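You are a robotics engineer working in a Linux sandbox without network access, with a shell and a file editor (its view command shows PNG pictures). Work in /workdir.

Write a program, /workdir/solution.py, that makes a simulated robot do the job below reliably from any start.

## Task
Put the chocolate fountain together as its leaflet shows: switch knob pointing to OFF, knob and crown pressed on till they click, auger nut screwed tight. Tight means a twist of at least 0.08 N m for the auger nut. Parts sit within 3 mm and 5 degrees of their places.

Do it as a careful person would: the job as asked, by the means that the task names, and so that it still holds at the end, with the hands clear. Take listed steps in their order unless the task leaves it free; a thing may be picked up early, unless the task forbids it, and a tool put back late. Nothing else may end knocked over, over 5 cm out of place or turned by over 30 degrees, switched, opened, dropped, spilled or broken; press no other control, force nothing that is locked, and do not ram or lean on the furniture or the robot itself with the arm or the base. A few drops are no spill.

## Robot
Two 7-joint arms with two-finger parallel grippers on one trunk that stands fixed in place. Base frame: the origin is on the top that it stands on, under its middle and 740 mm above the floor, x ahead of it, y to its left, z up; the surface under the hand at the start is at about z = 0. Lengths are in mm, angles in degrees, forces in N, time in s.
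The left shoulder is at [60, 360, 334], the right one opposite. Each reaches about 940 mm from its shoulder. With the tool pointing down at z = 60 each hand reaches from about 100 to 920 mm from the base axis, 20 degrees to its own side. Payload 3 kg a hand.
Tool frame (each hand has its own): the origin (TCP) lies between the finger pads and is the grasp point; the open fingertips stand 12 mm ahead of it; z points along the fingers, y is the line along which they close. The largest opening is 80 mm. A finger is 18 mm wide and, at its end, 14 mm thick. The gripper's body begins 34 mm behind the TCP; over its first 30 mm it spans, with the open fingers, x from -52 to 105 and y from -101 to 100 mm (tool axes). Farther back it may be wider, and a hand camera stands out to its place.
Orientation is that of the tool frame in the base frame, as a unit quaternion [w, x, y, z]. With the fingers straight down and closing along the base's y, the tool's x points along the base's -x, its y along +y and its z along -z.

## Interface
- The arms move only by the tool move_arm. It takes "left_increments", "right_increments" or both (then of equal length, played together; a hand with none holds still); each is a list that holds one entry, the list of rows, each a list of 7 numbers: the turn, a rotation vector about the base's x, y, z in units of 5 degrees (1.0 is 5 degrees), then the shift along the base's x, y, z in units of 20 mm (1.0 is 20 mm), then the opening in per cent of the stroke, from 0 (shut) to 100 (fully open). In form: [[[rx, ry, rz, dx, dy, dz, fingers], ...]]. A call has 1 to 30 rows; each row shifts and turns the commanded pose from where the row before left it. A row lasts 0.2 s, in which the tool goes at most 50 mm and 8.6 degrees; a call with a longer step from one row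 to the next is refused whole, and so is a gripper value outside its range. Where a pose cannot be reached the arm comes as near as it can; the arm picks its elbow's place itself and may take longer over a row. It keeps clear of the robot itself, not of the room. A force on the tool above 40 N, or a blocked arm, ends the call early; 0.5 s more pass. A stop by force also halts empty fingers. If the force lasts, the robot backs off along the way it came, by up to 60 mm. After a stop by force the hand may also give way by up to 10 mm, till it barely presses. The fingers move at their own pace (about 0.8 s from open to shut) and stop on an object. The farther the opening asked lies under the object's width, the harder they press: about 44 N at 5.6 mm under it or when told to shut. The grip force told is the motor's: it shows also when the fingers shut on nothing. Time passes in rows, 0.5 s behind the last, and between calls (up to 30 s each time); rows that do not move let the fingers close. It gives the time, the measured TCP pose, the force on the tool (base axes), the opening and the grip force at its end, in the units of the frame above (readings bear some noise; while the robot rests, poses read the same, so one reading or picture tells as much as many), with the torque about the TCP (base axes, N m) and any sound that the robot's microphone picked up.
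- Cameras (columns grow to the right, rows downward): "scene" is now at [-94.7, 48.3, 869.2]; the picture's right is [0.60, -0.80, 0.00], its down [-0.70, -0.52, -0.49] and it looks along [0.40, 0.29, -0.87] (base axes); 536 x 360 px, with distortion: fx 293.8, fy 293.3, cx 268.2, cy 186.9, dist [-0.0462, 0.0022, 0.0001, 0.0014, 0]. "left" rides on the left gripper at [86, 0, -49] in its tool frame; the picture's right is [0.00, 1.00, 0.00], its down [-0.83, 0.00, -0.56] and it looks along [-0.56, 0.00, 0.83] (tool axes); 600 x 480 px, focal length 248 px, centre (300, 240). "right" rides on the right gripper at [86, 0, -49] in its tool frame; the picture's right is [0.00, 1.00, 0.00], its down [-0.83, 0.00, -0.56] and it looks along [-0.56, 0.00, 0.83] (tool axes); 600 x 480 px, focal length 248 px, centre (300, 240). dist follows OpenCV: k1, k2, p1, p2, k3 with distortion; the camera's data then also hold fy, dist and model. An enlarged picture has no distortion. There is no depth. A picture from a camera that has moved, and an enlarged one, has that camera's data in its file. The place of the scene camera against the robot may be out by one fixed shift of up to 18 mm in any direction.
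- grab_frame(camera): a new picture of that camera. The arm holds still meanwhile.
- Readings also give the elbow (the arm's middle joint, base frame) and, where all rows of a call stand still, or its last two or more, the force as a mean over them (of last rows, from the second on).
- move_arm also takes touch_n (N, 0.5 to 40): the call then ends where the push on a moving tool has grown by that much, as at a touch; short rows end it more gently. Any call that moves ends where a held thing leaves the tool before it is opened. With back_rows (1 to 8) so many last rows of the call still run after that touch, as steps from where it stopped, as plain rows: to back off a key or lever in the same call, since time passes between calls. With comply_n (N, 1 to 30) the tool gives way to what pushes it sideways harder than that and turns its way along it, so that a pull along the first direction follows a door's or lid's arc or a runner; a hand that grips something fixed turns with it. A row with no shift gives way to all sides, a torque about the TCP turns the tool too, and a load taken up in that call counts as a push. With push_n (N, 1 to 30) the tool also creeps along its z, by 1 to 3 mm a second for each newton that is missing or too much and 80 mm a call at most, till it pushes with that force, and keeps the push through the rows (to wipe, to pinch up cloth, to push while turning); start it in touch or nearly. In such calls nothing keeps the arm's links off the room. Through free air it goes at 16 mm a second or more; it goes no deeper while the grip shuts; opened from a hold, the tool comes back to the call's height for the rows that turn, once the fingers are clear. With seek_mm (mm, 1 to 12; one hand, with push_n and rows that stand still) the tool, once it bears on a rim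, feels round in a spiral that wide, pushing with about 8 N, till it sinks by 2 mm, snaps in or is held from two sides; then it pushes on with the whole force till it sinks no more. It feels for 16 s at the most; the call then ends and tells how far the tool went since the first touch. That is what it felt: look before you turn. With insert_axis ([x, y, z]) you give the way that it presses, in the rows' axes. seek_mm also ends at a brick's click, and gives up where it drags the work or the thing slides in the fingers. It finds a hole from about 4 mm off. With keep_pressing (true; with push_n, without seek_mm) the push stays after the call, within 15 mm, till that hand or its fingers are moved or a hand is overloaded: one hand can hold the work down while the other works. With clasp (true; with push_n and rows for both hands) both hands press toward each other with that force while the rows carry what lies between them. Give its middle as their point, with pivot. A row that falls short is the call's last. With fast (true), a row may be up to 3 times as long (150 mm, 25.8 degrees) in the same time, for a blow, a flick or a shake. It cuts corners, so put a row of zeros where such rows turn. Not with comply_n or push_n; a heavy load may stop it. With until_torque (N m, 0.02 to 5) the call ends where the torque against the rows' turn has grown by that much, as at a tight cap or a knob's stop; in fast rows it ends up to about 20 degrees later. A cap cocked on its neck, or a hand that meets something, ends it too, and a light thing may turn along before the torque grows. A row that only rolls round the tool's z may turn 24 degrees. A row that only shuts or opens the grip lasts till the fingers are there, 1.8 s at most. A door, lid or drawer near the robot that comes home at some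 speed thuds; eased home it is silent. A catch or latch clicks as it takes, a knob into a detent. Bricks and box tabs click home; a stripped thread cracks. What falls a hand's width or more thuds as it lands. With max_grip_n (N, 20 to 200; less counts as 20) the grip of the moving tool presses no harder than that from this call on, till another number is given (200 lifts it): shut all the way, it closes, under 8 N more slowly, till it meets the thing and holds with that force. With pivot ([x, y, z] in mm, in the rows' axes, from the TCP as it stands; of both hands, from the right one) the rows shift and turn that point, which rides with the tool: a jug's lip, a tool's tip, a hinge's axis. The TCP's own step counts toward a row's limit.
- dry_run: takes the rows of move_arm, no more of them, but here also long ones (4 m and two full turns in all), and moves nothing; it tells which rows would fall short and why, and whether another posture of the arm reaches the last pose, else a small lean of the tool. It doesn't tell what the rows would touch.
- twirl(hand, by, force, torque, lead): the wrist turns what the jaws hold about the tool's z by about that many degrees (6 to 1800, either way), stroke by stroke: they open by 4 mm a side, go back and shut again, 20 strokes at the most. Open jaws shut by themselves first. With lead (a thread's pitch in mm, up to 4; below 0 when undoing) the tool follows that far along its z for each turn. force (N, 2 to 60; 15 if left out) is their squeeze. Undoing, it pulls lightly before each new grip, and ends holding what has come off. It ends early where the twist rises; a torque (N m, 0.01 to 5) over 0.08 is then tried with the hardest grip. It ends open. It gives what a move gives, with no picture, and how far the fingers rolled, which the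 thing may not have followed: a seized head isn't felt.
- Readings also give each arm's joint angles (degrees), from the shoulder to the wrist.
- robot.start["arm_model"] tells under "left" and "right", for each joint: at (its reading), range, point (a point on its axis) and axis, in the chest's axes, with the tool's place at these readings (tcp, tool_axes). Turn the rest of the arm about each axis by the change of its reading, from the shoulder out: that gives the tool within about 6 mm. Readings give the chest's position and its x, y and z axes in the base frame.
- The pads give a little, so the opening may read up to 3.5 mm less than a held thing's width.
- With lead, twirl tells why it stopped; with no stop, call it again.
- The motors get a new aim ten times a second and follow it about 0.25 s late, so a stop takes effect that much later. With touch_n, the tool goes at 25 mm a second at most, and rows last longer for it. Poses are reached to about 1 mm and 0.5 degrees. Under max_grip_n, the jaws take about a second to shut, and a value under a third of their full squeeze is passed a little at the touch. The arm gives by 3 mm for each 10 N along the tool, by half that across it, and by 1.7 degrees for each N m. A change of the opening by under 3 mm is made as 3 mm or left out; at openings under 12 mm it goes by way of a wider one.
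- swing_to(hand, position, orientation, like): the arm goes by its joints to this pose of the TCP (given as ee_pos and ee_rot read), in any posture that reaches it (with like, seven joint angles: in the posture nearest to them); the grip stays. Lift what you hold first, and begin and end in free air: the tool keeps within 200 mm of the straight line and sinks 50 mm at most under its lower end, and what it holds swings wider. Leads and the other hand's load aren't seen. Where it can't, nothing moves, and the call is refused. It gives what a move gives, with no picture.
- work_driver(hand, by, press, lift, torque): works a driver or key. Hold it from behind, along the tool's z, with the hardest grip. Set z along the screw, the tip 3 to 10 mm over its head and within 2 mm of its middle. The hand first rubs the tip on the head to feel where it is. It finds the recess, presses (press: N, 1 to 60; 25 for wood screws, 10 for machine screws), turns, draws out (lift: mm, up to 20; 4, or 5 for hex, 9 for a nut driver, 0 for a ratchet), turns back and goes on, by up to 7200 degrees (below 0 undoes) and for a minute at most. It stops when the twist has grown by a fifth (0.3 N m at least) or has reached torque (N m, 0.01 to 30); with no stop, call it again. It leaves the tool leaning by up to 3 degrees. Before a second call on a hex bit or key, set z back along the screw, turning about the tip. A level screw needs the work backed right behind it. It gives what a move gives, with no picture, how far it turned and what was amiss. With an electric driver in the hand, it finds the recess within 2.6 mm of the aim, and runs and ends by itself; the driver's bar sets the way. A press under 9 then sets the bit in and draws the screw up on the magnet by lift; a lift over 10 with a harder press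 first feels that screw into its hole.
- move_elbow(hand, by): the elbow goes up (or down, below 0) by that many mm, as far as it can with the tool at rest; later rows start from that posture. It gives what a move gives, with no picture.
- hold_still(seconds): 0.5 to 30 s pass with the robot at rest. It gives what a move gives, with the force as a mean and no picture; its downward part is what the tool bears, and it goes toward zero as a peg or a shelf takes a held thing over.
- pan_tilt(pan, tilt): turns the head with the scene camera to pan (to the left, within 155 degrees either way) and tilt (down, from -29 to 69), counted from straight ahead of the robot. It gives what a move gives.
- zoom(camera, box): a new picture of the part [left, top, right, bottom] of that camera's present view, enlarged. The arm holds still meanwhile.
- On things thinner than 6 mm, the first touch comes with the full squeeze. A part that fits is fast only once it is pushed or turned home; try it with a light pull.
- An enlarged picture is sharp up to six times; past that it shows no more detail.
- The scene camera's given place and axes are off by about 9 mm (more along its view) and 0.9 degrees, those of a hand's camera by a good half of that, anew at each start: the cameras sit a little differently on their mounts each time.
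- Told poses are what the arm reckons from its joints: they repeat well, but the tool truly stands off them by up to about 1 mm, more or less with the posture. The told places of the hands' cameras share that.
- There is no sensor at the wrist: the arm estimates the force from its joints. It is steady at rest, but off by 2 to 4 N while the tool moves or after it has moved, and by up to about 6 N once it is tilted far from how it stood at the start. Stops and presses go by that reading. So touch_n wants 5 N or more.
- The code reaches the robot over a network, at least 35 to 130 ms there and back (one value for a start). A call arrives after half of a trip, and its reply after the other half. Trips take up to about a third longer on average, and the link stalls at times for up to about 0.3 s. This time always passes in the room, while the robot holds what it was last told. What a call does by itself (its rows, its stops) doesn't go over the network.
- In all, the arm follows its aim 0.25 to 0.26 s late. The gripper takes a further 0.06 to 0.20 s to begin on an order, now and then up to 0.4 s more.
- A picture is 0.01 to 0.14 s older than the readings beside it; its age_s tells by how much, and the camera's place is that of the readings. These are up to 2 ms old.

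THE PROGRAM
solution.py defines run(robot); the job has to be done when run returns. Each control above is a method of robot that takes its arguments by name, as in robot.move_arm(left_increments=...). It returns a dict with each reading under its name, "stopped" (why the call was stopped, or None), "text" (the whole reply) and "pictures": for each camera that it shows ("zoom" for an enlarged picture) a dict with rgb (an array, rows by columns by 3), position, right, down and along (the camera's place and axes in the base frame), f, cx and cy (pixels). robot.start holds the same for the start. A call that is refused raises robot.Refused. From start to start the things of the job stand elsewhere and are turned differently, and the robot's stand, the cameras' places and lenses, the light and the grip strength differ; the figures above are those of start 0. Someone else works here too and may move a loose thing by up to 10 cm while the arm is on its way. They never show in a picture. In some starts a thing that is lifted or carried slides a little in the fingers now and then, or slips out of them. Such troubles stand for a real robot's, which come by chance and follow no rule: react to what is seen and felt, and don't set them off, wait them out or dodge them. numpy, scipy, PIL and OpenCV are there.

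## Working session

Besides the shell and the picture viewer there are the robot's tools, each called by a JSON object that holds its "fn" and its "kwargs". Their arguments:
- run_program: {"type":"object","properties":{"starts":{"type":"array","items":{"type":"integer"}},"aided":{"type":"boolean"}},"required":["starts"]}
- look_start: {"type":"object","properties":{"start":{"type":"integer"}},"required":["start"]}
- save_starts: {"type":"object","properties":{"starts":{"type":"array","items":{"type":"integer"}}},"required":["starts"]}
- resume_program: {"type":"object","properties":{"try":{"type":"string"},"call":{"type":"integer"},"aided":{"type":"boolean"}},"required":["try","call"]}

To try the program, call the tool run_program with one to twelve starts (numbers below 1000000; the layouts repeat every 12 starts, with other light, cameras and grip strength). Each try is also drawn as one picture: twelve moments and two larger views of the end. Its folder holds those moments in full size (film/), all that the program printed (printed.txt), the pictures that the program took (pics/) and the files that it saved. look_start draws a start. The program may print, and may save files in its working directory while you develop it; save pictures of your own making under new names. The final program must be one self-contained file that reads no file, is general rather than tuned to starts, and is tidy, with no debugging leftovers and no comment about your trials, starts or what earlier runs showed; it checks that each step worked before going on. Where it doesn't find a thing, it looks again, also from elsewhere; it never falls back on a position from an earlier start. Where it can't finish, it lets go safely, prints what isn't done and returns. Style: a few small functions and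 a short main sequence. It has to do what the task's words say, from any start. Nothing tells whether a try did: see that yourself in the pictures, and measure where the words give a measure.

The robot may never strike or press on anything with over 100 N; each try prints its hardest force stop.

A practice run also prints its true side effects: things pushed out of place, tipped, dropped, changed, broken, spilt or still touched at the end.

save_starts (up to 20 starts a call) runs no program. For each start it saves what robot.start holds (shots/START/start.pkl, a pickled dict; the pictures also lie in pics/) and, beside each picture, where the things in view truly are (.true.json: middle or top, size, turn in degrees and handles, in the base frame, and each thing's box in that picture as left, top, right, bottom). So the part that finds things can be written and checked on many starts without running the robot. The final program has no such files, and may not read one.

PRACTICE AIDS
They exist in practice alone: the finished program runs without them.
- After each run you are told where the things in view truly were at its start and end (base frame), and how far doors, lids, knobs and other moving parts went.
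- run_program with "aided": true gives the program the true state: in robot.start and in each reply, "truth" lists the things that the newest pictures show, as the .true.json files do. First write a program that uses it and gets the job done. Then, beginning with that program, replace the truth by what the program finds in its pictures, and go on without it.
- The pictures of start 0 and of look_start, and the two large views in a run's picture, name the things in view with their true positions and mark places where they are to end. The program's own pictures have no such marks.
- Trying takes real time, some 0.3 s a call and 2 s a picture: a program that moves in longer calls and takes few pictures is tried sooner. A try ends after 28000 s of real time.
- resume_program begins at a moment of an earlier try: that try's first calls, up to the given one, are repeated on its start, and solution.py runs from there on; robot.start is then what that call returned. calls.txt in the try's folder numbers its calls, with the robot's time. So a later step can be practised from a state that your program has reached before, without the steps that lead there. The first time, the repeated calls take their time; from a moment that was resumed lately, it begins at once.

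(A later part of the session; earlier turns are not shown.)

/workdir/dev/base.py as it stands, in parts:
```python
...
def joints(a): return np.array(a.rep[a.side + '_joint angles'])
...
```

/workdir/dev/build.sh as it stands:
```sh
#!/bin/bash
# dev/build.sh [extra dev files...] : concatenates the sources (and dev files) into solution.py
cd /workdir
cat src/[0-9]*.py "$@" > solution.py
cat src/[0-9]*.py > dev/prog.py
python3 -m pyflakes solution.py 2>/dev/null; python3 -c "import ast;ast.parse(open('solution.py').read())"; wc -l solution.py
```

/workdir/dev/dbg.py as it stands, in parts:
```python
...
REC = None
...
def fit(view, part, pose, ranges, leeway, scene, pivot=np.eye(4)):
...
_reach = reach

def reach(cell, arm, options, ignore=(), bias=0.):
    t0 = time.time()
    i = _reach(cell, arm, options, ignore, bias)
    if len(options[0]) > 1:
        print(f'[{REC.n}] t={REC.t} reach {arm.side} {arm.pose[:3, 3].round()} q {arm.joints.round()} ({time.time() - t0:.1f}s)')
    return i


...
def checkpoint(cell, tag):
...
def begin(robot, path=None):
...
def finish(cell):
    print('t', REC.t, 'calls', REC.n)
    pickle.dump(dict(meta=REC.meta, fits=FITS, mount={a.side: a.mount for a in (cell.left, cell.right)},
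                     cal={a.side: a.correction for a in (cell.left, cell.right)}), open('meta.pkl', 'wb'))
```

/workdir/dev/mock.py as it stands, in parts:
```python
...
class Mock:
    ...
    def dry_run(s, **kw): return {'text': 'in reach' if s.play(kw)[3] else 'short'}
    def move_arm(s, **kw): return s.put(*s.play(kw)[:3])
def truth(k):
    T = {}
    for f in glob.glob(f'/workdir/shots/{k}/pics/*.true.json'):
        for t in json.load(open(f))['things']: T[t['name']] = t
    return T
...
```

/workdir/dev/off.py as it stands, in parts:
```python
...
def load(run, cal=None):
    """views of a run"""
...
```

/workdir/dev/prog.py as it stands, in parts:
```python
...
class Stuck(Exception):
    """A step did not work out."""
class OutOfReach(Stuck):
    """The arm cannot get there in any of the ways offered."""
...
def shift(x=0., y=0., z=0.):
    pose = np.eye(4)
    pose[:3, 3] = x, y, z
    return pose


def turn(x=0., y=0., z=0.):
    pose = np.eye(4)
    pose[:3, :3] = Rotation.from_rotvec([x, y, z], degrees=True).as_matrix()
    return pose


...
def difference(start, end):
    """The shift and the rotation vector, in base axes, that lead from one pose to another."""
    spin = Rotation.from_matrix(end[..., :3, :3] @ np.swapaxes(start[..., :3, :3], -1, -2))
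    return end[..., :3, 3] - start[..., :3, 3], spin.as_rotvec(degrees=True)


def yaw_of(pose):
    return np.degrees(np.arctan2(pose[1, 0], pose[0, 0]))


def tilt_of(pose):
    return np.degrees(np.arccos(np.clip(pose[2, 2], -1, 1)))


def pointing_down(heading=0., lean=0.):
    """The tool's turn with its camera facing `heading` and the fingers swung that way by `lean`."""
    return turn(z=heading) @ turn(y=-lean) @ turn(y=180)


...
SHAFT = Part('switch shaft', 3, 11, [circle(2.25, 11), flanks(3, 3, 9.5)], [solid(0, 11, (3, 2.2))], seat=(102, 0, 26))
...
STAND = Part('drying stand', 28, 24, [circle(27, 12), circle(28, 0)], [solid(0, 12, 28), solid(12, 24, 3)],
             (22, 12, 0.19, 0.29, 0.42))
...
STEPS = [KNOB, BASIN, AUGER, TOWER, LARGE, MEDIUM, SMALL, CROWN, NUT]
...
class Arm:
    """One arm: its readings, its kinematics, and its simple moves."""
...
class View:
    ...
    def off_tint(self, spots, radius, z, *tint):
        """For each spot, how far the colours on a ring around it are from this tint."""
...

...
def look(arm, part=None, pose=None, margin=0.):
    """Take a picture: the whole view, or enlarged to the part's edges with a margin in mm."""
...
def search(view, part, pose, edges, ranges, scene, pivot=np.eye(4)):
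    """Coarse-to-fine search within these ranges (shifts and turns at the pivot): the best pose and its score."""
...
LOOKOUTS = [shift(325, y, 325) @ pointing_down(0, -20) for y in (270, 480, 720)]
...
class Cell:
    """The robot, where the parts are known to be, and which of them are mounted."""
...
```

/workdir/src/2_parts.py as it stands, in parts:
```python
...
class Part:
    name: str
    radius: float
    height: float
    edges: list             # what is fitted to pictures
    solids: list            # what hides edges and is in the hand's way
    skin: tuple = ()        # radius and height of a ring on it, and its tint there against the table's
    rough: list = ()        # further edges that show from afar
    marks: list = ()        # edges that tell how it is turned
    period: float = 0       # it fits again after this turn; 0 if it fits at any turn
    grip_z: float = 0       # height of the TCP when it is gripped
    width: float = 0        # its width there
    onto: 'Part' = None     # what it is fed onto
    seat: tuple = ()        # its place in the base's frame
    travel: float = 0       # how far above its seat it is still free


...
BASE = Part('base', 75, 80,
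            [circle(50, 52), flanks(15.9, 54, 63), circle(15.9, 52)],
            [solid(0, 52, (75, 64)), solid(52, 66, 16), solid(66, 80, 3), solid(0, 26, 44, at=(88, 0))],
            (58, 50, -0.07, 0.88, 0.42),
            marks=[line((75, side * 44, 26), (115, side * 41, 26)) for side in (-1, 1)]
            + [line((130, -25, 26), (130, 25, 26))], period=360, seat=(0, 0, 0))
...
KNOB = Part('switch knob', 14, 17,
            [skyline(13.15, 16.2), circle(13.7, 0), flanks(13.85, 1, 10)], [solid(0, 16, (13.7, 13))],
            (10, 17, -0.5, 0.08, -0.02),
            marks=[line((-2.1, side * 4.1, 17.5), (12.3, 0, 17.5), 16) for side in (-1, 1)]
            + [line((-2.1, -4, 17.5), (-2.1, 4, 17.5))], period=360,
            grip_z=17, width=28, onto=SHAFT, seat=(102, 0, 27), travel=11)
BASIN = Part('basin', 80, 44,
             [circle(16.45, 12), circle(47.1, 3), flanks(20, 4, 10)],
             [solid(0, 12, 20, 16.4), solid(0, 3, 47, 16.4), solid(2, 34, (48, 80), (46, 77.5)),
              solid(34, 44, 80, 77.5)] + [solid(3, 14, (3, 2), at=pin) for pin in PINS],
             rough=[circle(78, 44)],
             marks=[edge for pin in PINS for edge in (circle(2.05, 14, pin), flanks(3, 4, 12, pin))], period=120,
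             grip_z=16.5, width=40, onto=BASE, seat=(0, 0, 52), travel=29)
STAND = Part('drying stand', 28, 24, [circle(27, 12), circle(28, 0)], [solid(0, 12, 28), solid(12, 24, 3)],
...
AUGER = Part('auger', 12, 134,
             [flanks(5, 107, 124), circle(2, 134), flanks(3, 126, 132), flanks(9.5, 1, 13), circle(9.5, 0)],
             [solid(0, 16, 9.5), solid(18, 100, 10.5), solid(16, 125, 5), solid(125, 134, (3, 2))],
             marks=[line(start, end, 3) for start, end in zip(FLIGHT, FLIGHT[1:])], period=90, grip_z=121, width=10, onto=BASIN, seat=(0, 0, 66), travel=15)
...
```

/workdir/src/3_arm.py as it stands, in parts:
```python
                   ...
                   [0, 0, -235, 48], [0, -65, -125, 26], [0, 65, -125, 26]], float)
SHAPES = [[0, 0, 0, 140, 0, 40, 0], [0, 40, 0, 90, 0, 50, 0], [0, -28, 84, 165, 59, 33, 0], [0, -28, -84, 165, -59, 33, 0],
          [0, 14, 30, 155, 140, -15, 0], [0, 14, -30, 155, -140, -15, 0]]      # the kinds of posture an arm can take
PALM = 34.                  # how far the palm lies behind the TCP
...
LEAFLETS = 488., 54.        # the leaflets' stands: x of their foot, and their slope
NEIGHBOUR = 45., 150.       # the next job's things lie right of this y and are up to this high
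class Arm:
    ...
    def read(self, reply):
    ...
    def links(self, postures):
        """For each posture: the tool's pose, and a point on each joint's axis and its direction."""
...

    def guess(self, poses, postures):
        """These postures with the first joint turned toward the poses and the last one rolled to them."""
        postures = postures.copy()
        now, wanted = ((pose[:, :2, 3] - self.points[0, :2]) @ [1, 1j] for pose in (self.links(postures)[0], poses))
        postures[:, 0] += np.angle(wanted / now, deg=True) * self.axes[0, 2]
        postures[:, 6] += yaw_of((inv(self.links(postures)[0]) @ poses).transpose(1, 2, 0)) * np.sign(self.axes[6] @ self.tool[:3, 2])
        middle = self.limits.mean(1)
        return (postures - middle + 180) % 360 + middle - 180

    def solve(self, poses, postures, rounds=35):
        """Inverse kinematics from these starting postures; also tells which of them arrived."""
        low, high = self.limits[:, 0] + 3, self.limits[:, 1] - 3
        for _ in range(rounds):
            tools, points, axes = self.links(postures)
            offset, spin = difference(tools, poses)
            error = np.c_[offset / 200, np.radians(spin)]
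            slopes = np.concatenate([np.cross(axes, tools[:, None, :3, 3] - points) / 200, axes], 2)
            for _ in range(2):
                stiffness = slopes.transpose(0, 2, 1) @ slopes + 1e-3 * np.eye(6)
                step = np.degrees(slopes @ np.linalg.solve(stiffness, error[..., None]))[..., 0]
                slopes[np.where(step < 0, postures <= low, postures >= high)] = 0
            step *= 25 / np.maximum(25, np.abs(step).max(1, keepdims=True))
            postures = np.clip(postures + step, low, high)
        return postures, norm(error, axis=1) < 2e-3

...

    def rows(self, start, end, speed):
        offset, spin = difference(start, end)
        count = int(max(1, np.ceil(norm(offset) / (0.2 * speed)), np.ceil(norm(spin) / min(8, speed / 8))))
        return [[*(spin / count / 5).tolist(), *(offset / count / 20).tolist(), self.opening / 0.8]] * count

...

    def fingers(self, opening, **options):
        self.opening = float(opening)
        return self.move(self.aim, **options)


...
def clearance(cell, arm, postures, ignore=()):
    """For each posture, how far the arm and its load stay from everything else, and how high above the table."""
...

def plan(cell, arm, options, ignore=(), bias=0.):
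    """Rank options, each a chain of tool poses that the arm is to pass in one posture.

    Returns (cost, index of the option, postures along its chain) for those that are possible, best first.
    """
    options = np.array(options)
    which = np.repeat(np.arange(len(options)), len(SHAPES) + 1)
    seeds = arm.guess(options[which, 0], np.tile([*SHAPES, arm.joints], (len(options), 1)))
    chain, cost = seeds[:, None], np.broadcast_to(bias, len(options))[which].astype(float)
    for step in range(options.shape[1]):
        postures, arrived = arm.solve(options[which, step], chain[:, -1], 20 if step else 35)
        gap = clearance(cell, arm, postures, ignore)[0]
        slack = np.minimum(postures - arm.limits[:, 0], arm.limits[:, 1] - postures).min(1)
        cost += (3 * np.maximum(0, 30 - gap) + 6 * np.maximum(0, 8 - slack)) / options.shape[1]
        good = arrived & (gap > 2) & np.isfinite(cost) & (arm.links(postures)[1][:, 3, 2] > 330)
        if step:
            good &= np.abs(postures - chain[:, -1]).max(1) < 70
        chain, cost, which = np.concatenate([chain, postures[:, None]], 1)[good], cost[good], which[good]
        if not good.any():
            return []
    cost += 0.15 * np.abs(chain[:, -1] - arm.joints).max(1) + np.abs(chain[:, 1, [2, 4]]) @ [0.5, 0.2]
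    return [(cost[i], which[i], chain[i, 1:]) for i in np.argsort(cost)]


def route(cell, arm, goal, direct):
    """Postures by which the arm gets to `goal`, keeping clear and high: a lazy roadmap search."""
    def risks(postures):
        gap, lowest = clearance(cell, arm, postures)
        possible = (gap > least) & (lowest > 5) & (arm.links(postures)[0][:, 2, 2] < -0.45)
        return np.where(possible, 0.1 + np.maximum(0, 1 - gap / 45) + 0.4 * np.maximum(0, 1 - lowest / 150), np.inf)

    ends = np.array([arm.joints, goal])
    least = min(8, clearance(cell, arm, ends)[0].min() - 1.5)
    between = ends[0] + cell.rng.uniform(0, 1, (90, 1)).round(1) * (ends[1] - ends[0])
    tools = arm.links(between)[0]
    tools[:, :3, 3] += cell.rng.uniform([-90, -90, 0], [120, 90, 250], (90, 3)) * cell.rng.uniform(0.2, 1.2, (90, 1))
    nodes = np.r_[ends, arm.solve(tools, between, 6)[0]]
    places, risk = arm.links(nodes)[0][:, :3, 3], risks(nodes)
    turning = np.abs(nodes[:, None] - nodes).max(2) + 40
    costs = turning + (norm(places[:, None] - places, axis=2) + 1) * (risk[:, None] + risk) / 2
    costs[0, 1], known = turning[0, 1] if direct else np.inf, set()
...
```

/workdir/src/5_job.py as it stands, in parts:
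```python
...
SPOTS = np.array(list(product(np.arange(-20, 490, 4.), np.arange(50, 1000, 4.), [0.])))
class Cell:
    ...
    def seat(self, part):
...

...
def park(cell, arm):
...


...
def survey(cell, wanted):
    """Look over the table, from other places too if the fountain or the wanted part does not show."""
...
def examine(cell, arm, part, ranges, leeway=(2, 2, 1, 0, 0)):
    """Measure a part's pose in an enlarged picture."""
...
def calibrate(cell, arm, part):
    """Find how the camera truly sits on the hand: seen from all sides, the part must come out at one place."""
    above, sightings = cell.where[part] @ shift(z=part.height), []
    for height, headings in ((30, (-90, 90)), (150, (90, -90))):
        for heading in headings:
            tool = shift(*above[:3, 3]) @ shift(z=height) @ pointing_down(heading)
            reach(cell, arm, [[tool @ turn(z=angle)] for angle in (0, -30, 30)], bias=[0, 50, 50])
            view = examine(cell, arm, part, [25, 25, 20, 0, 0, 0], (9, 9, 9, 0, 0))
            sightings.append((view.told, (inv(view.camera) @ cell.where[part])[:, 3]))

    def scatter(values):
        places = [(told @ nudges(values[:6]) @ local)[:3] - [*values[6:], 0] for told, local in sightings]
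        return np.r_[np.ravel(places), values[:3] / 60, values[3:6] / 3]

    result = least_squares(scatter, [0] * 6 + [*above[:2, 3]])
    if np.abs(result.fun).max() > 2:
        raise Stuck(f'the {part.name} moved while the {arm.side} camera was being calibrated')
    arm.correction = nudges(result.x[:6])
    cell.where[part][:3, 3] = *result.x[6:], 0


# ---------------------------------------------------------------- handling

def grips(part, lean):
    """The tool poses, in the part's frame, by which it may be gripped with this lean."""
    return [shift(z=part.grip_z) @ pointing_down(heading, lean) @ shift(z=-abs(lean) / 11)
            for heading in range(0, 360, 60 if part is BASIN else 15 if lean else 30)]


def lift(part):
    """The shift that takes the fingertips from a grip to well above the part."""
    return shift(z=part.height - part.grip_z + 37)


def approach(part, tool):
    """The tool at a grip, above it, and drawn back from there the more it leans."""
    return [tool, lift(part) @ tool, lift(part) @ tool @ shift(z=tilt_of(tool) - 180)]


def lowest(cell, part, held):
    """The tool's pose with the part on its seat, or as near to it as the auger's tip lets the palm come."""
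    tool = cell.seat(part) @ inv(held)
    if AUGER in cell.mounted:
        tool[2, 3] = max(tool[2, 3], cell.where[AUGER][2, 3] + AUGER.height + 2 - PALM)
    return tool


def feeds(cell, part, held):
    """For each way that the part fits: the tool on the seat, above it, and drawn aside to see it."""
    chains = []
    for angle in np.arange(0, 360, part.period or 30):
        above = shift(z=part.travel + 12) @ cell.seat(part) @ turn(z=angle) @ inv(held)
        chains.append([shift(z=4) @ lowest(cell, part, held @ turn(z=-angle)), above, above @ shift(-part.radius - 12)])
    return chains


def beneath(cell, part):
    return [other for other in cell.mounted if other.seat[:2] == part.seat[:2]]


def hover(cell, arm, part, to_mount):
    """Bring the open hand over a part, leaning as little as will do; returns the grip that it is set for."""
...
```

```bash
cd /workdir; cp -r src /workdir/dev/src_swing_backup
python3 - <<'E'
import re
p='/workdir/src/3_arm.py'; s=open(p).read()
a=s.index('SHAPES = '); b=s.index('PALM = ')
s=s[:a]+"EASY = 0, 0, 0, 140, 0, 40, 0       # a plain posture, with the elbow up\n"+s[b:]
a=s.index('    def guess('); b=s.index('    def solve(')
s=s[:a]+'''    def guess(self, poses):
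        """The plain posture with the first joint turned toward each pose and the last one rolled to it."""
        postures = np.tile(np.array(EASY, float), (len(poses), 1))
        now, wanted = ((pose[:, :2, 3] - self.points[0, :2]) @ [1, 1j] for pose in (self.links(postures)[0], poses))
        postures[:, 0] += np.angle(wanted / now, deg=True) * self.axes[0, 2]
        roll = yaw_of((inv(self.links(postures)[0]) @ poses).transpose(1, 2, 0))
        postures[:, 6] += roll * np.sign(self.axes[6] @ self.tool[:3, 2])
        middle = self.limits.mean(1)
        return (postures - middle + 180) % 360 + middle - 180

'''+s[b:]
a=s.index('    def rows('); b=s.index('    def fingers(')
s=s[:a]+'''    def rows(self, path, speed=None):
        """The rows that lead through these poses; without a speed, one long row for each."""
        rows = []
        for start, end in zip([self.aim, *path], path):
            offset, spin = difference(start, end)
            count = int(np.ceil(max(1, 5 * norm(offset) / speed, norm(spin) / min(8.4, speed / 8)))) if speed else 1
            rows += [[*(spin / count / 5).tolist(), *(offset / count / 20).tolist(), self.opening / 0.8]] * count
        return rows

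    def move(self, *path, speed=120., **options):
        """Go straight from pose to pose; returns the last reply."""
        rows = self.rows(path, speed)
        for first in range(0, len(rows), 30):
            reply = self.read(self.robot.move_arm(**{self.side + '_increments': [rows[first:first + 30]]}, **options))
            if reply['stopped']:
                self.aim = self.pose
                return reply
        self.aim = path[-1]
        return reply

    def can_move(self, *path):
        return 'short' not in self.robot.dry_run(**{self.side + '_increments': [self.rows(path)]})['text']

'''+s[b:]
a=s.index('def plan(')
s=s[:a]+'''def plan(cell, arm, options, ignore=(), bias=0.):
    """Rank options, each a chain of tool poses that the arm is to pass.

    Returns (cost, index of the option, posture at its first pose) for those that are possible, best first.
    """
    options = np.array(options)
    which, cost = np.arange(len(options)), np.zeros(len(options)) + bias
    postures = arm.guess(options[:, -1])
    for step in reversed(range(options.shape[1])):
        postures, arrived = arm.solve(options[which, step], postures, 25)
        gap = clearance(cell, arm, postures, ignore)[0]
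        slack = np.minimum(postures - arm.limits[:, 0], arm.limits[:, 1] - postures).min(1)
        cost += (3 * np.maximum(0, 30 - gap) + 6 * np.maximum(0, 10 - slack)) / options.shape[1]
        good = arrived & (gap > 2) & np.isfinite(cost) & (np.abs(postures[:, [2, 4]]) < [25, 70]).all(1)
        postures, cost, which = postures[good], cost[good], which[good]
        if not good.any():
            return []
    cost += 0.15 * np.abs(postures - arm.joints).max(1) + np.abs(postures[:, [2, 4]]) @ [0.5, 0.2]
    return [(cost[i], which[i], postures[i]) for i in np.argsort(cost)]


def route(cell, arm, goal):
    """Postures by which the arm gets to `goal`, keeping clear and high: a lazy roadmap search."""
    def risks(postures):
        gap, lowest = clearance(cell, arm, postures)
        possible = (gap > least) & (lowest > 5) & (arm.links(postures)[0][:, 2, 2] < -0.45)
        return np.where(possible, 0.1 + np.maximum(0, 1 - gap / 45) + 0.4 * np.maximum(0, 1 - lowest / 150), np.inf)

    ends = np.array([arm.joints, goal])
    least = min(8, clearance(cell, arm, ends)[0].min() - 1.5)
    between = ends[0] + cell.rng.uniform(0, 1, (90, 1)).round(1) * (ends[1] - ends[0])
    tools = arm.links(between)[0]
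    tools[:, :3, 3] += cell.rng.uniform([-90, -90, 0], [120, 90, 250], (90, 3)) * cell.rng.uniform(0.2, 1.2, (90, 1))
    between = arm.solve(tools, between, 6)[0]
    between[:, 3] = np.minimum(between[:, 3], max(165, *ends[:, 3]))
    nodes = np.r_[ends, between]
    places, risk = arm.links(nodes)[0][:, :3, 3], risks(nodes)
    turning = np.abs(nodes[:, None] - nodes).max(2) + 20
    costs = turning + (norm(places[:, None] - places, axis=2) + 1) * (risk[:, None] + risk) / 2
    costs[0, 1], known = turning[0, 1], set()
    while len(known) < 600:
        lengths, before = dijkstra(costs, indices=0, return_predecessors=True)
        if np.isinf(lengths[1]):
            break
        path = [1]
        while path[0]:
            path.insert(0, before[path[0]])
        legs = list(zip(path, path[1:]))
        if known.issuperset(legs):
            step = max(6.5, sum(turning[leg] for leg in legs) / 22)
            return np.concatenate([np.linspace(nodes[a], nodes[b], int((turning[a, b] - 20) / step) + 2)[1:]
                                   for a, b in legs])
        for a, b in set(legs) - known:
            postures = np.linspace(nodes[a], nodes[b], 20)
            length = norm(np.diff(arm.links(postures)[0][:, :3, 3], axis=0), axis=1).sum() + 1
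            costs[a, b] = turning[a, b] + length * risks(postures).mean()
        known.update(legs)
    return None


def reach(cell, arm, options, ignore=(), bias=0.):
    """Go by a clear way to the first pose of the best of these chains (see plan); returns which chain it is."""
    for _, index, posture in (plan(cell, arm, options, ignore, bias) * 3)[:8]:
        way, chain = route(cell, arm, posture), options[index]
        if way is not None and arm.can_move(*(path := arm.links(way)[0][:-1]), *chain):
            if arm.move(*path, chain[0], chain[0], speed=240)['stopped']:
                raise Stuck(f'the {arm.side} arm was stopped on its way')
            return index
    raise OutOfReach(f'the {arm.side} arm cannot reach the place')
'''
open(p,'w').write(s)

p='/workdir/src/2_parts.py'; s=open(p).read()
s=s.replace("    width: float = 0        # its width there\n","    width: float = 0        # its width there\n    lean: float = 55        # how far the hand may lean then\n")
s=s.replace("grip_z=16.5, width=40,","grip_z=16.5, width=40, lean=8,")
open(p,'w').write(s)

p='/workdir/src/5_job.py'; s=open(p).read()
s=s.replace("""    for height, headings in ((30, (-90, 90)), (150, (90, -90))):
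        for heading in headings:
            tool = shift(*above[:3, 3]) @ shift(z=height) @ pointing_down(heading)
            reach(cell, arm, [[tool @ turn(z=angle)] for angle in (0, -30, 30)], bias=[0, 50, 50])
""","""    for height, headings in ((30, (-90, 90)), (150, (90, -90))):
        for heading in headings:
            tool = shift(*above[:3, 3]) @ shift(z=height) @ pointing_down(heading)
            reach(cell, arm, [[tool @ turn(z=angle)] for angle in (0, -30, 30)], bias=[0, 50, 50])
""")
a=s.index('# ---------------------------------------------------------------- handling')
s=s[:a]+'''# ---------------------------------------------------------------- handling

def grips(part, lean):
    """The tool poses, in the part's frame, by which it may be gripped with this lean."""
    return [shift(z=part.grip_z) @ pointing_down(heading, -lean) @ shift(z=-lean / 11)
            for heading in range(0, 360, 60 if part is BASIN else 15 if lean else 30)]


def approach(part, tool):
    """The tool with its fingertips well above the part, and at this grip."""
    return [shift(z=part.height - part.grip_z + 37) @ tool, tool]


def lowest(cell, part, held):
    """The tool's pose with the part on its seat, or as near to it as the auger's tip lets the palm come."""
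    tool = cell.seat(part) @ inv(held)
    if AUGER in cell.mounted:
        tool[2, 3] = max(tool[2, 3], cell.where[AUGER][2, 3] + AUGER.height + 2 - PALM)
    return tool


def feeds(cell, part, held):
    """For each way that the part fits: the tool drawn aside to see the seat, above the seat, and on it."""
    chains = []
    for angle in np.arange(0, 360, part.period or 30):
        above = shift(z=part.travel + 12) @ cell.seat(part) @ turn(z=angle) @ inv(held)
        aside = shift(*-(part.radius + 12) * above[:2, 0], 25) @ above
        chains.append([aside, above, lowest(cell, part, held @ turn(z=-angle))])
    return chains


def beneath(cell, part):
    return [other for other in cell.mounted if other.seat[:2] == part.seat[:2]]


def hover(cell, arm, part, to_mount):
    """Bring the open hand over a part, leaning as little as will do; returns the grip that it is set for."""
    for lean in (0, 8, 19, 31, 43, 55):
        if lean > min(part.lean, 31 if to_mount else 55):
            break
        holds, costs = grips(part, lean), 0.
        if to_mount:
            chains = [chain for grip in holds for chain in feeds(cell, part, inv(grip))]
            costs = np.full(len(holds), np.inf)
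            for cost, index, _ in plan(cell, arm, chains, [part, *beneath(cell, part)])[::-1]:
                costs[index * len(holds) // len(chains)] = cost
        try:
            return holds[reach(cell, arm, [approach(part, cell.where[part] @ grip) for grip in holds], [part], costs)]
        except OutOfReach:
            continue
    raise OutOfReach(f'the {part.name} is out of reach')


def pick(cell, arm, part, to_mount):
    """Look closely at a part, grip it and lift it."""
    arm.fingers(min(80, part.width + 12 if part is BASIN else part.width + 24))
    for _ in range(2 if part.period else 1):
        grip = hover(cell, arm, part, to_mount)
        examine(cell, arm, part, [10, 10, 0, 0, 0, 180])
    above, tool = approach(part, cell.where[part] @ grip)
    arm.move(above)
    if arm.move(tool, speed=25, touch_n=7)['stopped']:
        raise Stuck(f'the fingers met something beside the {part.name}')
    arm.fingers(0)
    if abs(arm.gap - part.width + 1) > 3.5:
        raise Stuck(f'the fingers did not close on the {part.name}')
    arm.part, arm.held = part, inv(grip)
    del cell.where[part]
    arm.move(above, above, speed=40)
    check_hold(cell, arm)


def check_hold(cell, arm):
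    """Measure how the part sits in the fingers."""
    part = arm.part
    if arm.gap < part.width - 4.5:
        arm.part = None
        raise Stuck(f'the {part.name} slipped out of the fingers')
    view = look(arm, part, arm.pose @ arm.held, 8)
    pose, share = fit(view, part, view.tool @ arm.held, [4, 0, 6, 0, 7, 8], [2, 1, 2, 1, 3], {}, inv(arm.held))
    if share < 0.6:
        raise Stuck(f'the {part.name} is not in the fingers as it was gripped')
    arm.held = inv(view.tool) @ pose


def release(cell, arm):
    """Open the fingers and draw them up."""
    part, arm.part = arm.part, None
    cell.where[part] = arm.pose @ arm.held
    arm.fingers(part.width + 12)
    arm.move(approach(part, arm.aim)[0], speed=50)


def free_spots(cell, part):
    """A few bare places on the table with room for the part and the hand, the handiest first."""
    bare = np.min([view.off_tint(SPOTS, part.radius + 12, 0, 0, 0, 0).max(1) for view in cell.views], 0) < 0.3
    room = np.min([cell.room(), LEAFLETS[0] - 50 - SPOTS[:, 0], SPOTS[:, 1] - NEIGHBOUR[0] - 70], 0) - part.radius
    reach_out = norm(SPOTS[:, :2] - cell.left.points[0, :2], axis=1)
    merit = np.minimum(room, 50) - 0.1 * np.abs(reach_out - 420)
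    spots, left = [], bare & (room > 12) & (reach_out > 300)
    while left.any() and len(spots) < 5:
        spots.append(SPOTS[left][merit[left].argmax()])
        left &= norm(SPOTS - spots[-1], axis=1) > 45
    return spots


def set_down(cell, arm):
    """Stand the held part where the hand can take it from above."""
    part = arm.part
    places = [shift(*spot) @ turn(z=angle) for spot in free_spots(cell, part) for angle in range(0, 360, 30)]
    chains = [approach(part, shift(z=3) @ place @ inv(arm.held)) for place in places]
    place = places[reach(cell, arm, chains, bias=np.arange(len(places)) // 12 * 10)]
    check_hold(cell, arm)
    above, tool = approach(part, place @ inv(arm.held))
    arm.move(above, shift(z=6) @ tool, speed=40)
    arm.move(shift(z=-2) @ tool, speed=8, touch_n=6)
    release(cell, arm)
    cell.where[part] = place


def fetch(cell, arm, part):
    """Get a part into the hand; one that cannot be gripped fit for mounting is first moved to a better place."""
    try:
        pick(cell, arm, part, True)
    except OutOfReach:
        pick(cell, arm, part, False)
        set_down(cell, arm)
        pick(cell, arm, part, True)


# ---------------------------------------------------------------- mounting

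def feed(cell, arm):
    """Line the held part up with its seat and lower it there; returns how far it stays above it."""
    part = arm.part
    chains = feeds(cell, part, arm.held)
    index = reach(cell, arm, chains, beneath(cell, part))
    examine(cell, arm, part.onto, [6, 6, 0, 0, 0, 15 * (part.onto is BASIN)])
    angle = index * (part.period or 30)
    arm.move(*[feeds(cell, part, arm.held)[index][1]] * 2, speed=60)
    check_hold(cell, arm)
    goal = lowest(cell, part, arm.held @ turn(z=-angle))
    above = shift(z=part.travel + 3) @ cell.seat(part) @ turn(z=angle) @ inv(arm.held)
    arm.move(above, above, speed=30)
    reply = arm.move(shift(z=-1.5) @ goal, speed=8, touch_n=10)
    return arm.pose[2, 3] - goal[2, 3], goal, reply
'''
open(p,'w').write(s)

p='/workdir/dev/dbg.py'; s=open(p).read()
s=s.replace("""def reach(cell, arm, options, ignore=(), bias=0.):
    t0 = time.time()
    i = _reach(cell, arm, options, ignore, bias)
    if len(options[0]) > 1:
        print(f'[{REC.n}] t={REC.t} reach {arm.side} {arm.pose[:3, 3].round()} q {arm.joints.round()} ({time.time() - t0:.1f}s)')
    return i
""","""_route = route
GOAL = [None]
ALL_REACH = False


def route(cell, arm, goal):
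    GOAL[0] = goal
    way = _route(cell, arm, goal)
    if way is None:
        print('   no route to', goal.round())
    return way


def reach(cell, arm, options, ignore=(), bias=0.):
    t0 = time.time()
    i = _reach(cell, arm, options, ignore, bias)
    d, r = difference(arm.aim, arm.pose)
    if len(options[0]) > 1 or ALL_REACH:
        print(f'[{REC.n}] t={REC.t} reach {arm.pose[:3, 3].round()} lean {180 - tilt_of(arm.pose):.0f} q {arm.joints.round()} plan-q {(GOAL[0] - arm.joints).round()} err {norm(d):.1f}/{norm(r):.1f} ({time.time() - t0:.1f}s)')
    return i
""")
open(p,'w').write(s)
E
cat > dev/x2.py <<'E'


def run(robot):
    global ALL_REACH
    ALL_REACH = True
    cell = begin(robot)
    try:
        arm = cell.left
        park(cell, cell.right)
        survey(cell, BASE)
        calibrate(cell, arm, BASE)
        print('cal', difference(np.eye(4), arm.correction))
        survey(cell, KNOB)
        checkpoint(cell, 'cal')
        fetch(cell, arm, KNOB)
        checkpoint(cell, 'knob_held')
        short, goal, reply = feed(cell, arm)
        print('short', short, arm.force, reply['text'])
        checkpoint(cell, 'knob_fed')
    except Exception:
        traceback.print_exc()
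    finish(cell)
E
dev/build.sh dev/dbg.py dev/x2.py; sed -n 1,60p dev/t10.py
```

```text
1012 solution.py
from mock import *
from prog import *
import prog
r,c=restore('/workdir/runs/015_start0/ck_cal.pkl')
arm=c.left; part=KNOB
grip=hover(c,arm,part,False)
arm.part,arm.held,arm.opening=part,inv(grip),0; del c.where[part]
_p=prog.plan
def plan(*a,**k):
    o=_p(*a,**k); print(len(o),[(round(x[0]),x[1],x[2][-1].round()) for x in o[:5]], a[2][0][0][:3,3]); return o
prog.plan=plan
prog.check_hold=lambda *a:None
_r=prog.route
def route(cell,arm,goal,direct):
    w=_r(cell,arm,goal,direct); ps=np.linspace(arm.joints,goal,10); print("route",len(w),goal.round(),clearance(cell,arm,ps),arm.links(ps)[0][:,2,2]); return w
prog.route=route
set_down(c,arm)
```

```bash
cd /workdir/dev; cat > t20.py <<'E'
# planner-only walk through the job on the true layouts
from mock import *
from prog import *
import prog
names = {'base': 'fountain base', 'basin': 'steel basin'}
def tp(T, part):
    t = T[names.get(part.name, part.name)]; x, y, z = t['centre']
    if part is BASE: return shift(x, y) @ turn(z=t['yaw'] - 90) @ shift(-27.5)
    return shift(x, y, t['foot_top_z'][0]) @ turn(z=t['yaw'] - 90)
import glob, pickle
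def full_truth(k):
    T = truth(k)
    run = {0: '009_start0'}.get(k, f'010_start{k + 12}')
    m = pickle.load(open(f'/workdir/runs/{run}/meta.pkl', 'rb'))
    m = m['meta'] if isinstance(m, dict) else m
    for e in m[:3]:
        t = e.get('truth') or []
        for thing in (t['things'] if isinstance(t, dict) else t): T.setdefault(thing['name'], thing)
    return T
prog.examine = lambda *a, **k: None
prog.check_hold = lambda *a: None
prog.free_spots = lambda cell, part: [s for s in (np.array(v, float) for v in ([80, 780, 0], [20, 760, 0], [130, 750, 0], [60, 850, 0], [140, 850, 0]))
        if cell.room()[norm(SPOTS - s, axis=1).argmin()] > part.radius + 30]
def fingers(s, o, **k):
    s.opening = o; s.gap = s.next_gap
Arm.fingers = fingers
_reach = prog.reach
LOG = []
def reach(cell, arm, options, *a, **k):
    i = _reach(cell, arm, options, *a, **k); LOG.append(f'{180 - tilt_of(arm.pose):.0f}/{arm.joints[3]:.0f}'); return i
prog.reach = reach
if __name__ == '__main__':
  for k in map(int, sys.argv[1:]):
    r = Mock(k); r.verbose = False; r.state['stopped'] = None; c = Cell(r); T = full_truth(k); arm = c.left
    for part in (BASE, *STEPS):
        c.where[part] = tp(T, part)
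    c.where[SHAFT] = c.where[BASE] @ shift(*SHAFT.seat); c.where[STAND] = c.where[AUGER] @ shift(z=-12)
    park(c, c.right); reach(c, arm, [[LOOKOUTS[0]]])
    print(k, 'base r', norm(c.where[BASE][:2, 3] - [60, 360]).round())
    for part in STEPS:
        t0 = time.time(); LOG.clear(); arm.next_gap = part.width - 1
        try:
            fetch(c, arm, part); feed(c, arm); release(c, arm)
        except Stuck as e:
            LOG.append('FAIL ' + str(e)); arm.part = None
        c.where[part] = c.seat(part); c.mounted.append(part)
        print('  ', part.name, LOG, f'{time.time() - t0:.0f}s', flush=True)
        reach(c, arm, [[LOOKOUTS[1]]])
E
timeout 560 python3 t20.py 0 1
```

```text
0 base r 320.0
   switch knob ['55/163', '55/164', '55/107', '31/151', '31/151', 'FAIL the left arm cannot reach the place'] 3s
   basin ['0/144', '0/144', '0/155'] 1s
   auger ['0/169', '0/169', '0/162'] 1s
   tower ['0/141', '0/141', '0/146'] 1s
   large tier ['0/162', '0/152'] 1s
   medium tier ['43/168', '43/119', '0/151', '0/154'] 2s
   small tier ['8/167', '8/150'] 1s
   crown ['0/155', '0/160'] 1s
   auger nut ['31/165', '31/139'] 2s
1 base r 334.0
   switch knob ['43/166', '43/166', '43/118', '19/142', '19/141', 'FAIL the left arm cannot reach the place'] 3s
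   basin ['0/144', '0/144', '0/153'] 1s
   auger ['0/161', '0/161', '0/159'] 1s
   tower ['8/168', '8/168', '8/138'] 1s
   large tier ['0/161', '0/149'] 1s
   medium tier ['31/170', '31/131'] 1s
   small tier ['8/167', '8/148'] 1s
   crown ['0/154', '0/157'] 1s
   auger nut ['43/170', '43/119', '0/151', '0/158'] 3s
```

```bash
cd /workdir/dev; cat > t21.py <<'E'
from t20 import *
k=0
r = Mock(k); r.verbose = False; r.state['stopped'] = None; c = Cell(r); T = full_truth(k); arm = c.left
for part in (BASE, *STEPS): c.where[part] = tp(T, part)
c.where[SHAFT] = c.where[BASE] @ shift(*SHAFT.seat); c.where[STAND] = c.where[AUGER] @ shift(z=-12)
park(c, c.right); reach(c, arm, [[LOOKOUTS[0]]]); part=KNOB; arm.next_gap = part.width - 1
fetch(c, arm, part)
ch=feeds(c,part,arm.held); print([p[:3,3] for p in ch[0]])
print(plan(c,arm,ch,beneath(c,part)))
for p in ch[0]:
    q,ok=arm.solve(p[None],arm.guess(p[None]),25); print(q,ok,clearance(c,arm,q,beneath(c,part)), why(c,arm,q[0]))
E
python3 t21.py
```

```text
[array([282.7, 474.9,  94.4]), array([261. , 469.9,  69.4]), array([261. , 469.9,  46.4])]
[]
[[-25.2  -1.5   0.9 162.1  -7.5  50.1  -4.9]] [ True] (array([22.5]), array([74.5])) {'all': 22, 'own': (135, 14, 1)}
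[[-27.1   1.5   1.6 165.4  -9.3  43.8  -4. ]] [ True] (array([13.3]), array([49.5])) {'all': 13, 'own': (126, 14, 1)}
[[-27.5   7.2   1.5 164.5 -10.8  39.2  -2.7]] [ True] (array([0.5]), array([26.5])) {'all': -6, 'own': (138, 14, 1)}
```

```bash
cd /workdir; sed -i 's/chains.append(\[aside, above, lowest(cell, part, held @ turn(z=-angle))\])/chains.append([aside, above, shift(z=3) @ lowest(cell, part, held @ turn(z=-angle))])/' src/5_job.py; dev/build.sh dev/dbg.py dev/x2.py; cd dev; timeout 570 python3 t20.py 0 1 2 3 4 5 6 7 8 9 10 11 | sed "s/'//g" | awk '/base r/{printf "\n%s: ", $0; next}{printf "%s |", $0}' | sed 's/  */ /g'
```

```text
1012 solution.py

0 base r 320.0: switch knob [55/163, 55/164, 55/107, 31/151, 31/151, 31/162] 3s | basin [0/144, 0/144, 0/155] 1s | auger [0/169, 0/169, 0/162] 1s | tower [0/141, 0/141, 0/146] 1s | large tier [0/161, 0/152] 1s | medium tier [43/168, 43/119, 0/151, 0/154] 2s | small tier [8/167, 8/150] 1s | crown [0/154, 0/160] 0s | auger nut [31/165, 31/139] 1s |
1 base r 334.0: switch knob [43/166, 43/166, 43/118, 19/142, 19/141, 19/167] 2s | basin [0/144, 0/144, 0/153] 1s | auger [0/161, 0/161, 0/159] 1s | tower [8/168, 8/168, 8/138] 1s | large tier [0/161, 0/149] 1s | medium tier [31/170, 31/131] 1s | small tier [8/167, 8/148] 1s | crown [0/154, 0/157] 1s | auger nut [43/170, 43/119, 0/151, 0/158] 2s |
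2 base r 342.0: switch knob [31/168, 31/168, 31/128, 19/146, 19/146, 19/167] 2s | basin [0/144, 0/144, 0/154] 1s | auger [0/169, 0/169, 0/160] 1s | tower [0/124, 0/124, 0/143] 1s | large tier [0/164, 0/151] 1s | medium tier [43/169, 43/118, 0/150, 0/151] 2s | small tier [8/168, 8/147] 1s | crown [0/148, 0/156] 1s | auger nut [43/166, 43/118, 0/149, 0/157] 3s |
3 base r 344.0: switch knob [55/162, 55/162, 55/112, 19/152, 19/152, 19/167] 3s | basin [0/143, 0/143, 0/165] 1s | auger [8/167, 8/167, 8/152] 1s | tower [0/158, 0/158, 0/143] 1s | large tier [0/163, 0/154] 1s | medium tier [43/168, 43/118, 0/151, 0/150] 2s | small tier [8/168, 8/146] 1s | crown [0/150, 0/157] 1s | auger nut [31/171, 31/135] 2s |
4 base r 339.0: switch knob [55/162, 55/162, 55/107, 19/148, 19/148, 19/168] 3s | basin [0/144, 0/144, 0/152] 1s | auger [0/167, 0/167, 0/158] 1s | tower [0/168, 0/168, 0/144] 1s | large tier [0/162, 0/149] 1s | medium tier [31/170, 31/129] 2s | small tier [8/166, 8/147] 1s | crown [0/145, 0/156] 0s | auger nut [19/171, 19/144] 1s |
5 base r 341.0: switch knob [55/162, 55/162, 55/107, 19/150, 19/150, 19/167] 3s | basin [0/144, 0/144, 0/151] 1s | auger [8/167, 8/167, 8/154] 1s | tower [0/129, 0/129, 0/143] 1s | large tier [0/163, 0/156] 1s | medium tier [31/170, 31/129] 1s | small tier [8/168, 8/147] 1s | crown [0/160, 0/158] 1s | auger nut [43/165, 43/119, 0/151, 0/157] 2s |
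6 base r 343.0: switch knob [55/165, 55/165, 55/108, 19/146, 19/146, 19/169] 4s | basin [0/143, 0/143, 0/151] 1s | auger [0/167, 0/167, 0/158] 1s | tower [0/155, 0/155, 0/143] 1s | large tier [0/165, 0/150] 1s | medium tier [31/168, 31/129] 2s | small tier [8/168, 8/146] 2s | crown [0/158, 0/156] 1s | auger nut [FAIL the auger nut is out of reach] 1s |
7 base r 332.0: switch knob [43/165, 43/165, 43/118, 31/144, 31/144, 31/161] 4s | basin [0/144, 0/144, 0/153] 1s | auger [0/166, 0/166, 0/160] 1s | tower [19/164, 19/164, 19/131] 2s | large tier [0/163, 0/150] 1s | medium tier [55/163, 55/108, 0/151, 0/152] 5s | small tier [8/171, 8/148] 2s | crown [0/156, 0/159] 1s | auger nut [31/170, 31/137] 2s |
8 base r 304.0: switch knob [43/166, 43/167, 43/120, 31/151, 31/151, 31/165] 5s | basin [8/138, 8/138, 8/153] 1s | auger [8/165, 8/164, 8/158] 1s | tower [8/147, 8/147, 8/142] 2s | large tier [8/158, 8/149] 2s | medium tier [43/168, 43/119, 8/146, 8/151] 4s | small tier [8/167, 8/153] 1s | crown [0/154, 0/169] 1s | auger nut [19/168, 19/150] 2s |
9 base r 340.0: switch knob [31/166, 31/166, 31/135, 19/141, 19/142, 19/167] 6s | basin [0/142, 0/142, 0/151] 1s | auger [0/167, 0/167, 0/157] 1s | tower [0/146, 0/146, 0/142] 1s | large tier [0/158, 0/148] 1s | medium tier [43/165, 43/119, 0/151, 0/150] 5s | small tier [8/167, 8/147] 2s | crown [0/150, 0/156] 1s | auger nut [43/169, 43/118, 0/151, 0/157] 3s |
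10 base r 343.0: switch knob [31/170, 31/170, 31/129, 19/159, 19/159, 19/163] 4s | basin [0/141, 0/141, 0/150] 1s | auger [19/168, 19/167, 19/144] 2s | tower [0/140, 0/140, 0/142] 1s | large tier [0/161, 0/148] 1s | medium tier [43/163, 43/119, 0/151, 0/150] 5s | small tier [8/167, 8/147] 1s | crown [0/149, 0/156] 1s | auger nut [0/171, 0/158] 1s |
11 base r 345.0: switch knob [31/160, 31/160, 31/130, 19/150, 19/150, 19/167] 4s | basin [0/144, 0/144, 0/150] 1s | auger [19/164, 19/164, 19/145] 2s | tower [0/149, 0/149, 0/142] 1s | large tier [0/162, 0/148] 1s | medium tier [43/169, 43/117, 0/149, 0/149] 6s | small tier [8/167, 8/146] 2s | crown [0/151, 0/156] 1s | auger nut [31/170, 31/135] 2s |
```

{"fn": "run_program", "kwargs": {"starts": [0], "aided": true}}

```text
start 0: the program ran to its end; ended at 71 s after 36 calls; force stops 0; side effects: none; picture: runs/024_start0/film.png
truly, at the start (base frame, mm): fountain base middle [334.0, 467.0, 40.0], turned -92.0 degrees; steel basin middle [385.0, 690.0, 22.0], turned -65.0 degrees; auger middle [199.0, 650.0, 79.0], turned -86.0 degrees; tower middle [236.0, 808.0, 65.0], turned -31.0 degrees; large tier middle [400.0, 310.0, 13.0], turned -90.0 degrees; medium tier middle [217.0, 311.0, 13.0], turned -100.0 degrees; small tier middle [310.0, 195.0, 12.0], turned -90.0 degrees; switch knob middle [110.0, 253.0, 9.0], turned -20.0 degrees; crown middle [402.0, 175.0, 9.0], turned -70.0 degrees; auger nut middle [175.0, 554.0, 12.0], turned -99.0 degrees; pump leaflet middle [589.0, 140.0, 133.0], turned -90.0 degrees; thumb nut middle [309.0, -76.0, 123.0], turned -90.0 degrees; thumb nut middle [265.0, 1.0, 123.0], turned -90.0 degrees; clamp ring middle [265.0, -39.0, 116.0], turned -90.0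 degrees; pump housing middle [265.0, -67.0, 97.0], turned -90.0 degrees; thumb nut middle [221.0, -76.0, 123.0], turned -90.0 degrees
truly, at the end (base frame, mm): fountain base middle [334.0, 467.0, 40.0], turned -92.0 degrees; steel basin middle [385.0, 690.0, 22.0], turned -65.0 degrees; auger middle [199.0, 650.0, 79.0], turned -86.0 degrees; tower middle [236.0, 808.0, 65.0], turned -31.0 degrees; large tier middle [400.0, 310.0, 13.0], turned -90.0 degrees; medium tier middle [217.0, 311.0, 13.0], turned -100.0 degrees; small tier middle [310.0, 195.0, 12.0], turned -90.0 degrees; switch knob middle [110.0, 253.0, 9.0], turned -20.0 degrees; crown middle [402.0, 175.0, 9.0], turned -70.0 degrees; auger nut middle [175.0, 554.0, 12.0], turned -99.0 degrees; thumb nut middle [309.0, -76.0, 123.0], turned -90.0 degrees; drying stand middle [199.0, 650.0, 12.0], turned -106.0 degrees; thumb nut middle [221.0, -76.0, 123.0], turned -90.0 degrees; clamp ring middle [265.0, -39.0, 116.0], turned -90.0 degrees; fountain leaflet middle [589.0, 570.0, 133.0], turned -90.0 degrees; pump housing middle [265.0, -67.0, 97.0], turned -90.0 degrees
8.   27.  170.   12.   18. -116.] plan-q [ 24.   1. -27.   0. -12.  -1.   8.] err 1.0/0.2 (6.2s)
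[14] t=25.4 fit#10 base at [357.15 460.16  -0.17] yaw 178.0 tilt 0.0 moved [-10.67  -0.02  -0.17] [0. 0. 0.] share 1.00 (0.3s)
[17] t=35.5 reach [367. 461. 111.] lean 0 q [-70. -13.  62. 168.  33.  21.  49.] plan-q [ 52.   6. -62.   2. -33.  -3.  23.] err 1.2/0.2 (5.6s)
[18] t=35.5 fit#11 base at [367.64 470.55  -0.16] yaw 178.0 tilt 0.0 moved [10.49 10.39  0.01] [0. 0. 0.] share 1.00 (0.3s)
[20] t=38.8 reach [367. 460. 230.] lean 0 q [-58. -42.  44. 164.  35.  54.  46.] plan-q [ 39.  10. -44.   2. -35.  -8.  26.] err 0.7/0.2 (1.9s)
[21] t=38.8 fit#12 base at [367.59 470.97  -0.03] yaw 178.0 tilt 0.0 moved [-0.06  0.42  0.13] [0. 0. 0.] share 1.00 (0.2s)
[24] t=48.7 reach [368. 460. 230.] lean 0 q [ -23.  -32.    6.  166.    4.   46. -112.] plan-q [ 5.  0. -5. -0. -4. -0.  4.] err 0.5/0.4 (5.4s)
[25] t=48.7 fit#13 base at [357.6  459.64  -0.12] yaw 178.0 tilt 0.0 moved [ -9.99 -11.34  -0.1 ] [0. 0. 0.] share 1.00 (0.2s)
cal (array([ 5.55, -3.49, -2.96]), array([ 0.23, -0.08, -0.1 ]))
[27] t=53.7 reach [324. 270. 326.] lean 20 q [-27. -45.  37. 150.  24.  91.  -8.] plan-q [ 44.   9. -38.   2. -19.  -7.  23.] err 0.8/0.3 (2.5s)
[30] t=56.0 reach [324. 480. 325.] lean 20 q [-42. -36.  20. 150.   3.  82. -29.] plan-q [ 21.   3. -18.  -0.  -9.   0.  10.] err 1.2/0.3 (1.2s)
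[33] t=58.8 reach [324. 720. 325.] lean 20 q [-55.  -9.   7. 128. -14.  75. -43.] plan-q [ 5.  0. -5.  0. -1. -0.  1.] err 0.9/0.2 (1.5s)
=== checkpoint cal after call 34 t=58.8
Traceback (most recent call last):
  File "solution.py", line 833, in fetch
    pick(cell, arm, part, True)
    ~~~~^^^^^^^^^^^^^^^^^^^^^^^
  File "solution.py", line 767, in pick
    grip = hover(cell, arm, part, to_mount)
  File "solution.py", line 760, in hover
    raise OutOfReach(f'the {part.name} is out of reach')
<run_path>.OutOfReach: the switch knob is out of reach

During handling of the above exception, another exception occurred:

Traceback (most recent call last):
  File "solution.py", line 1005, in run
    fetch(cell, arm, KNOB)
    ~~~~~^^^^^^^^^^^^^^^^^
  File "solution.py", line 835, in fetch
    pick(cell, arm, part, False)
    ~~~~^^^^^^^^^^^^^^^^^^^^^^^^
  File "solution.py", line 767, in pick
    grip = hover(cell, arm, part, to_mount)
  File "solution.py", line 760, in hover
    raise OutOfReach(f'the {part.name} is out of reach')
<run_path>.OutOfReach: the switch knob is out of reach
t 70.5 calls 36
```

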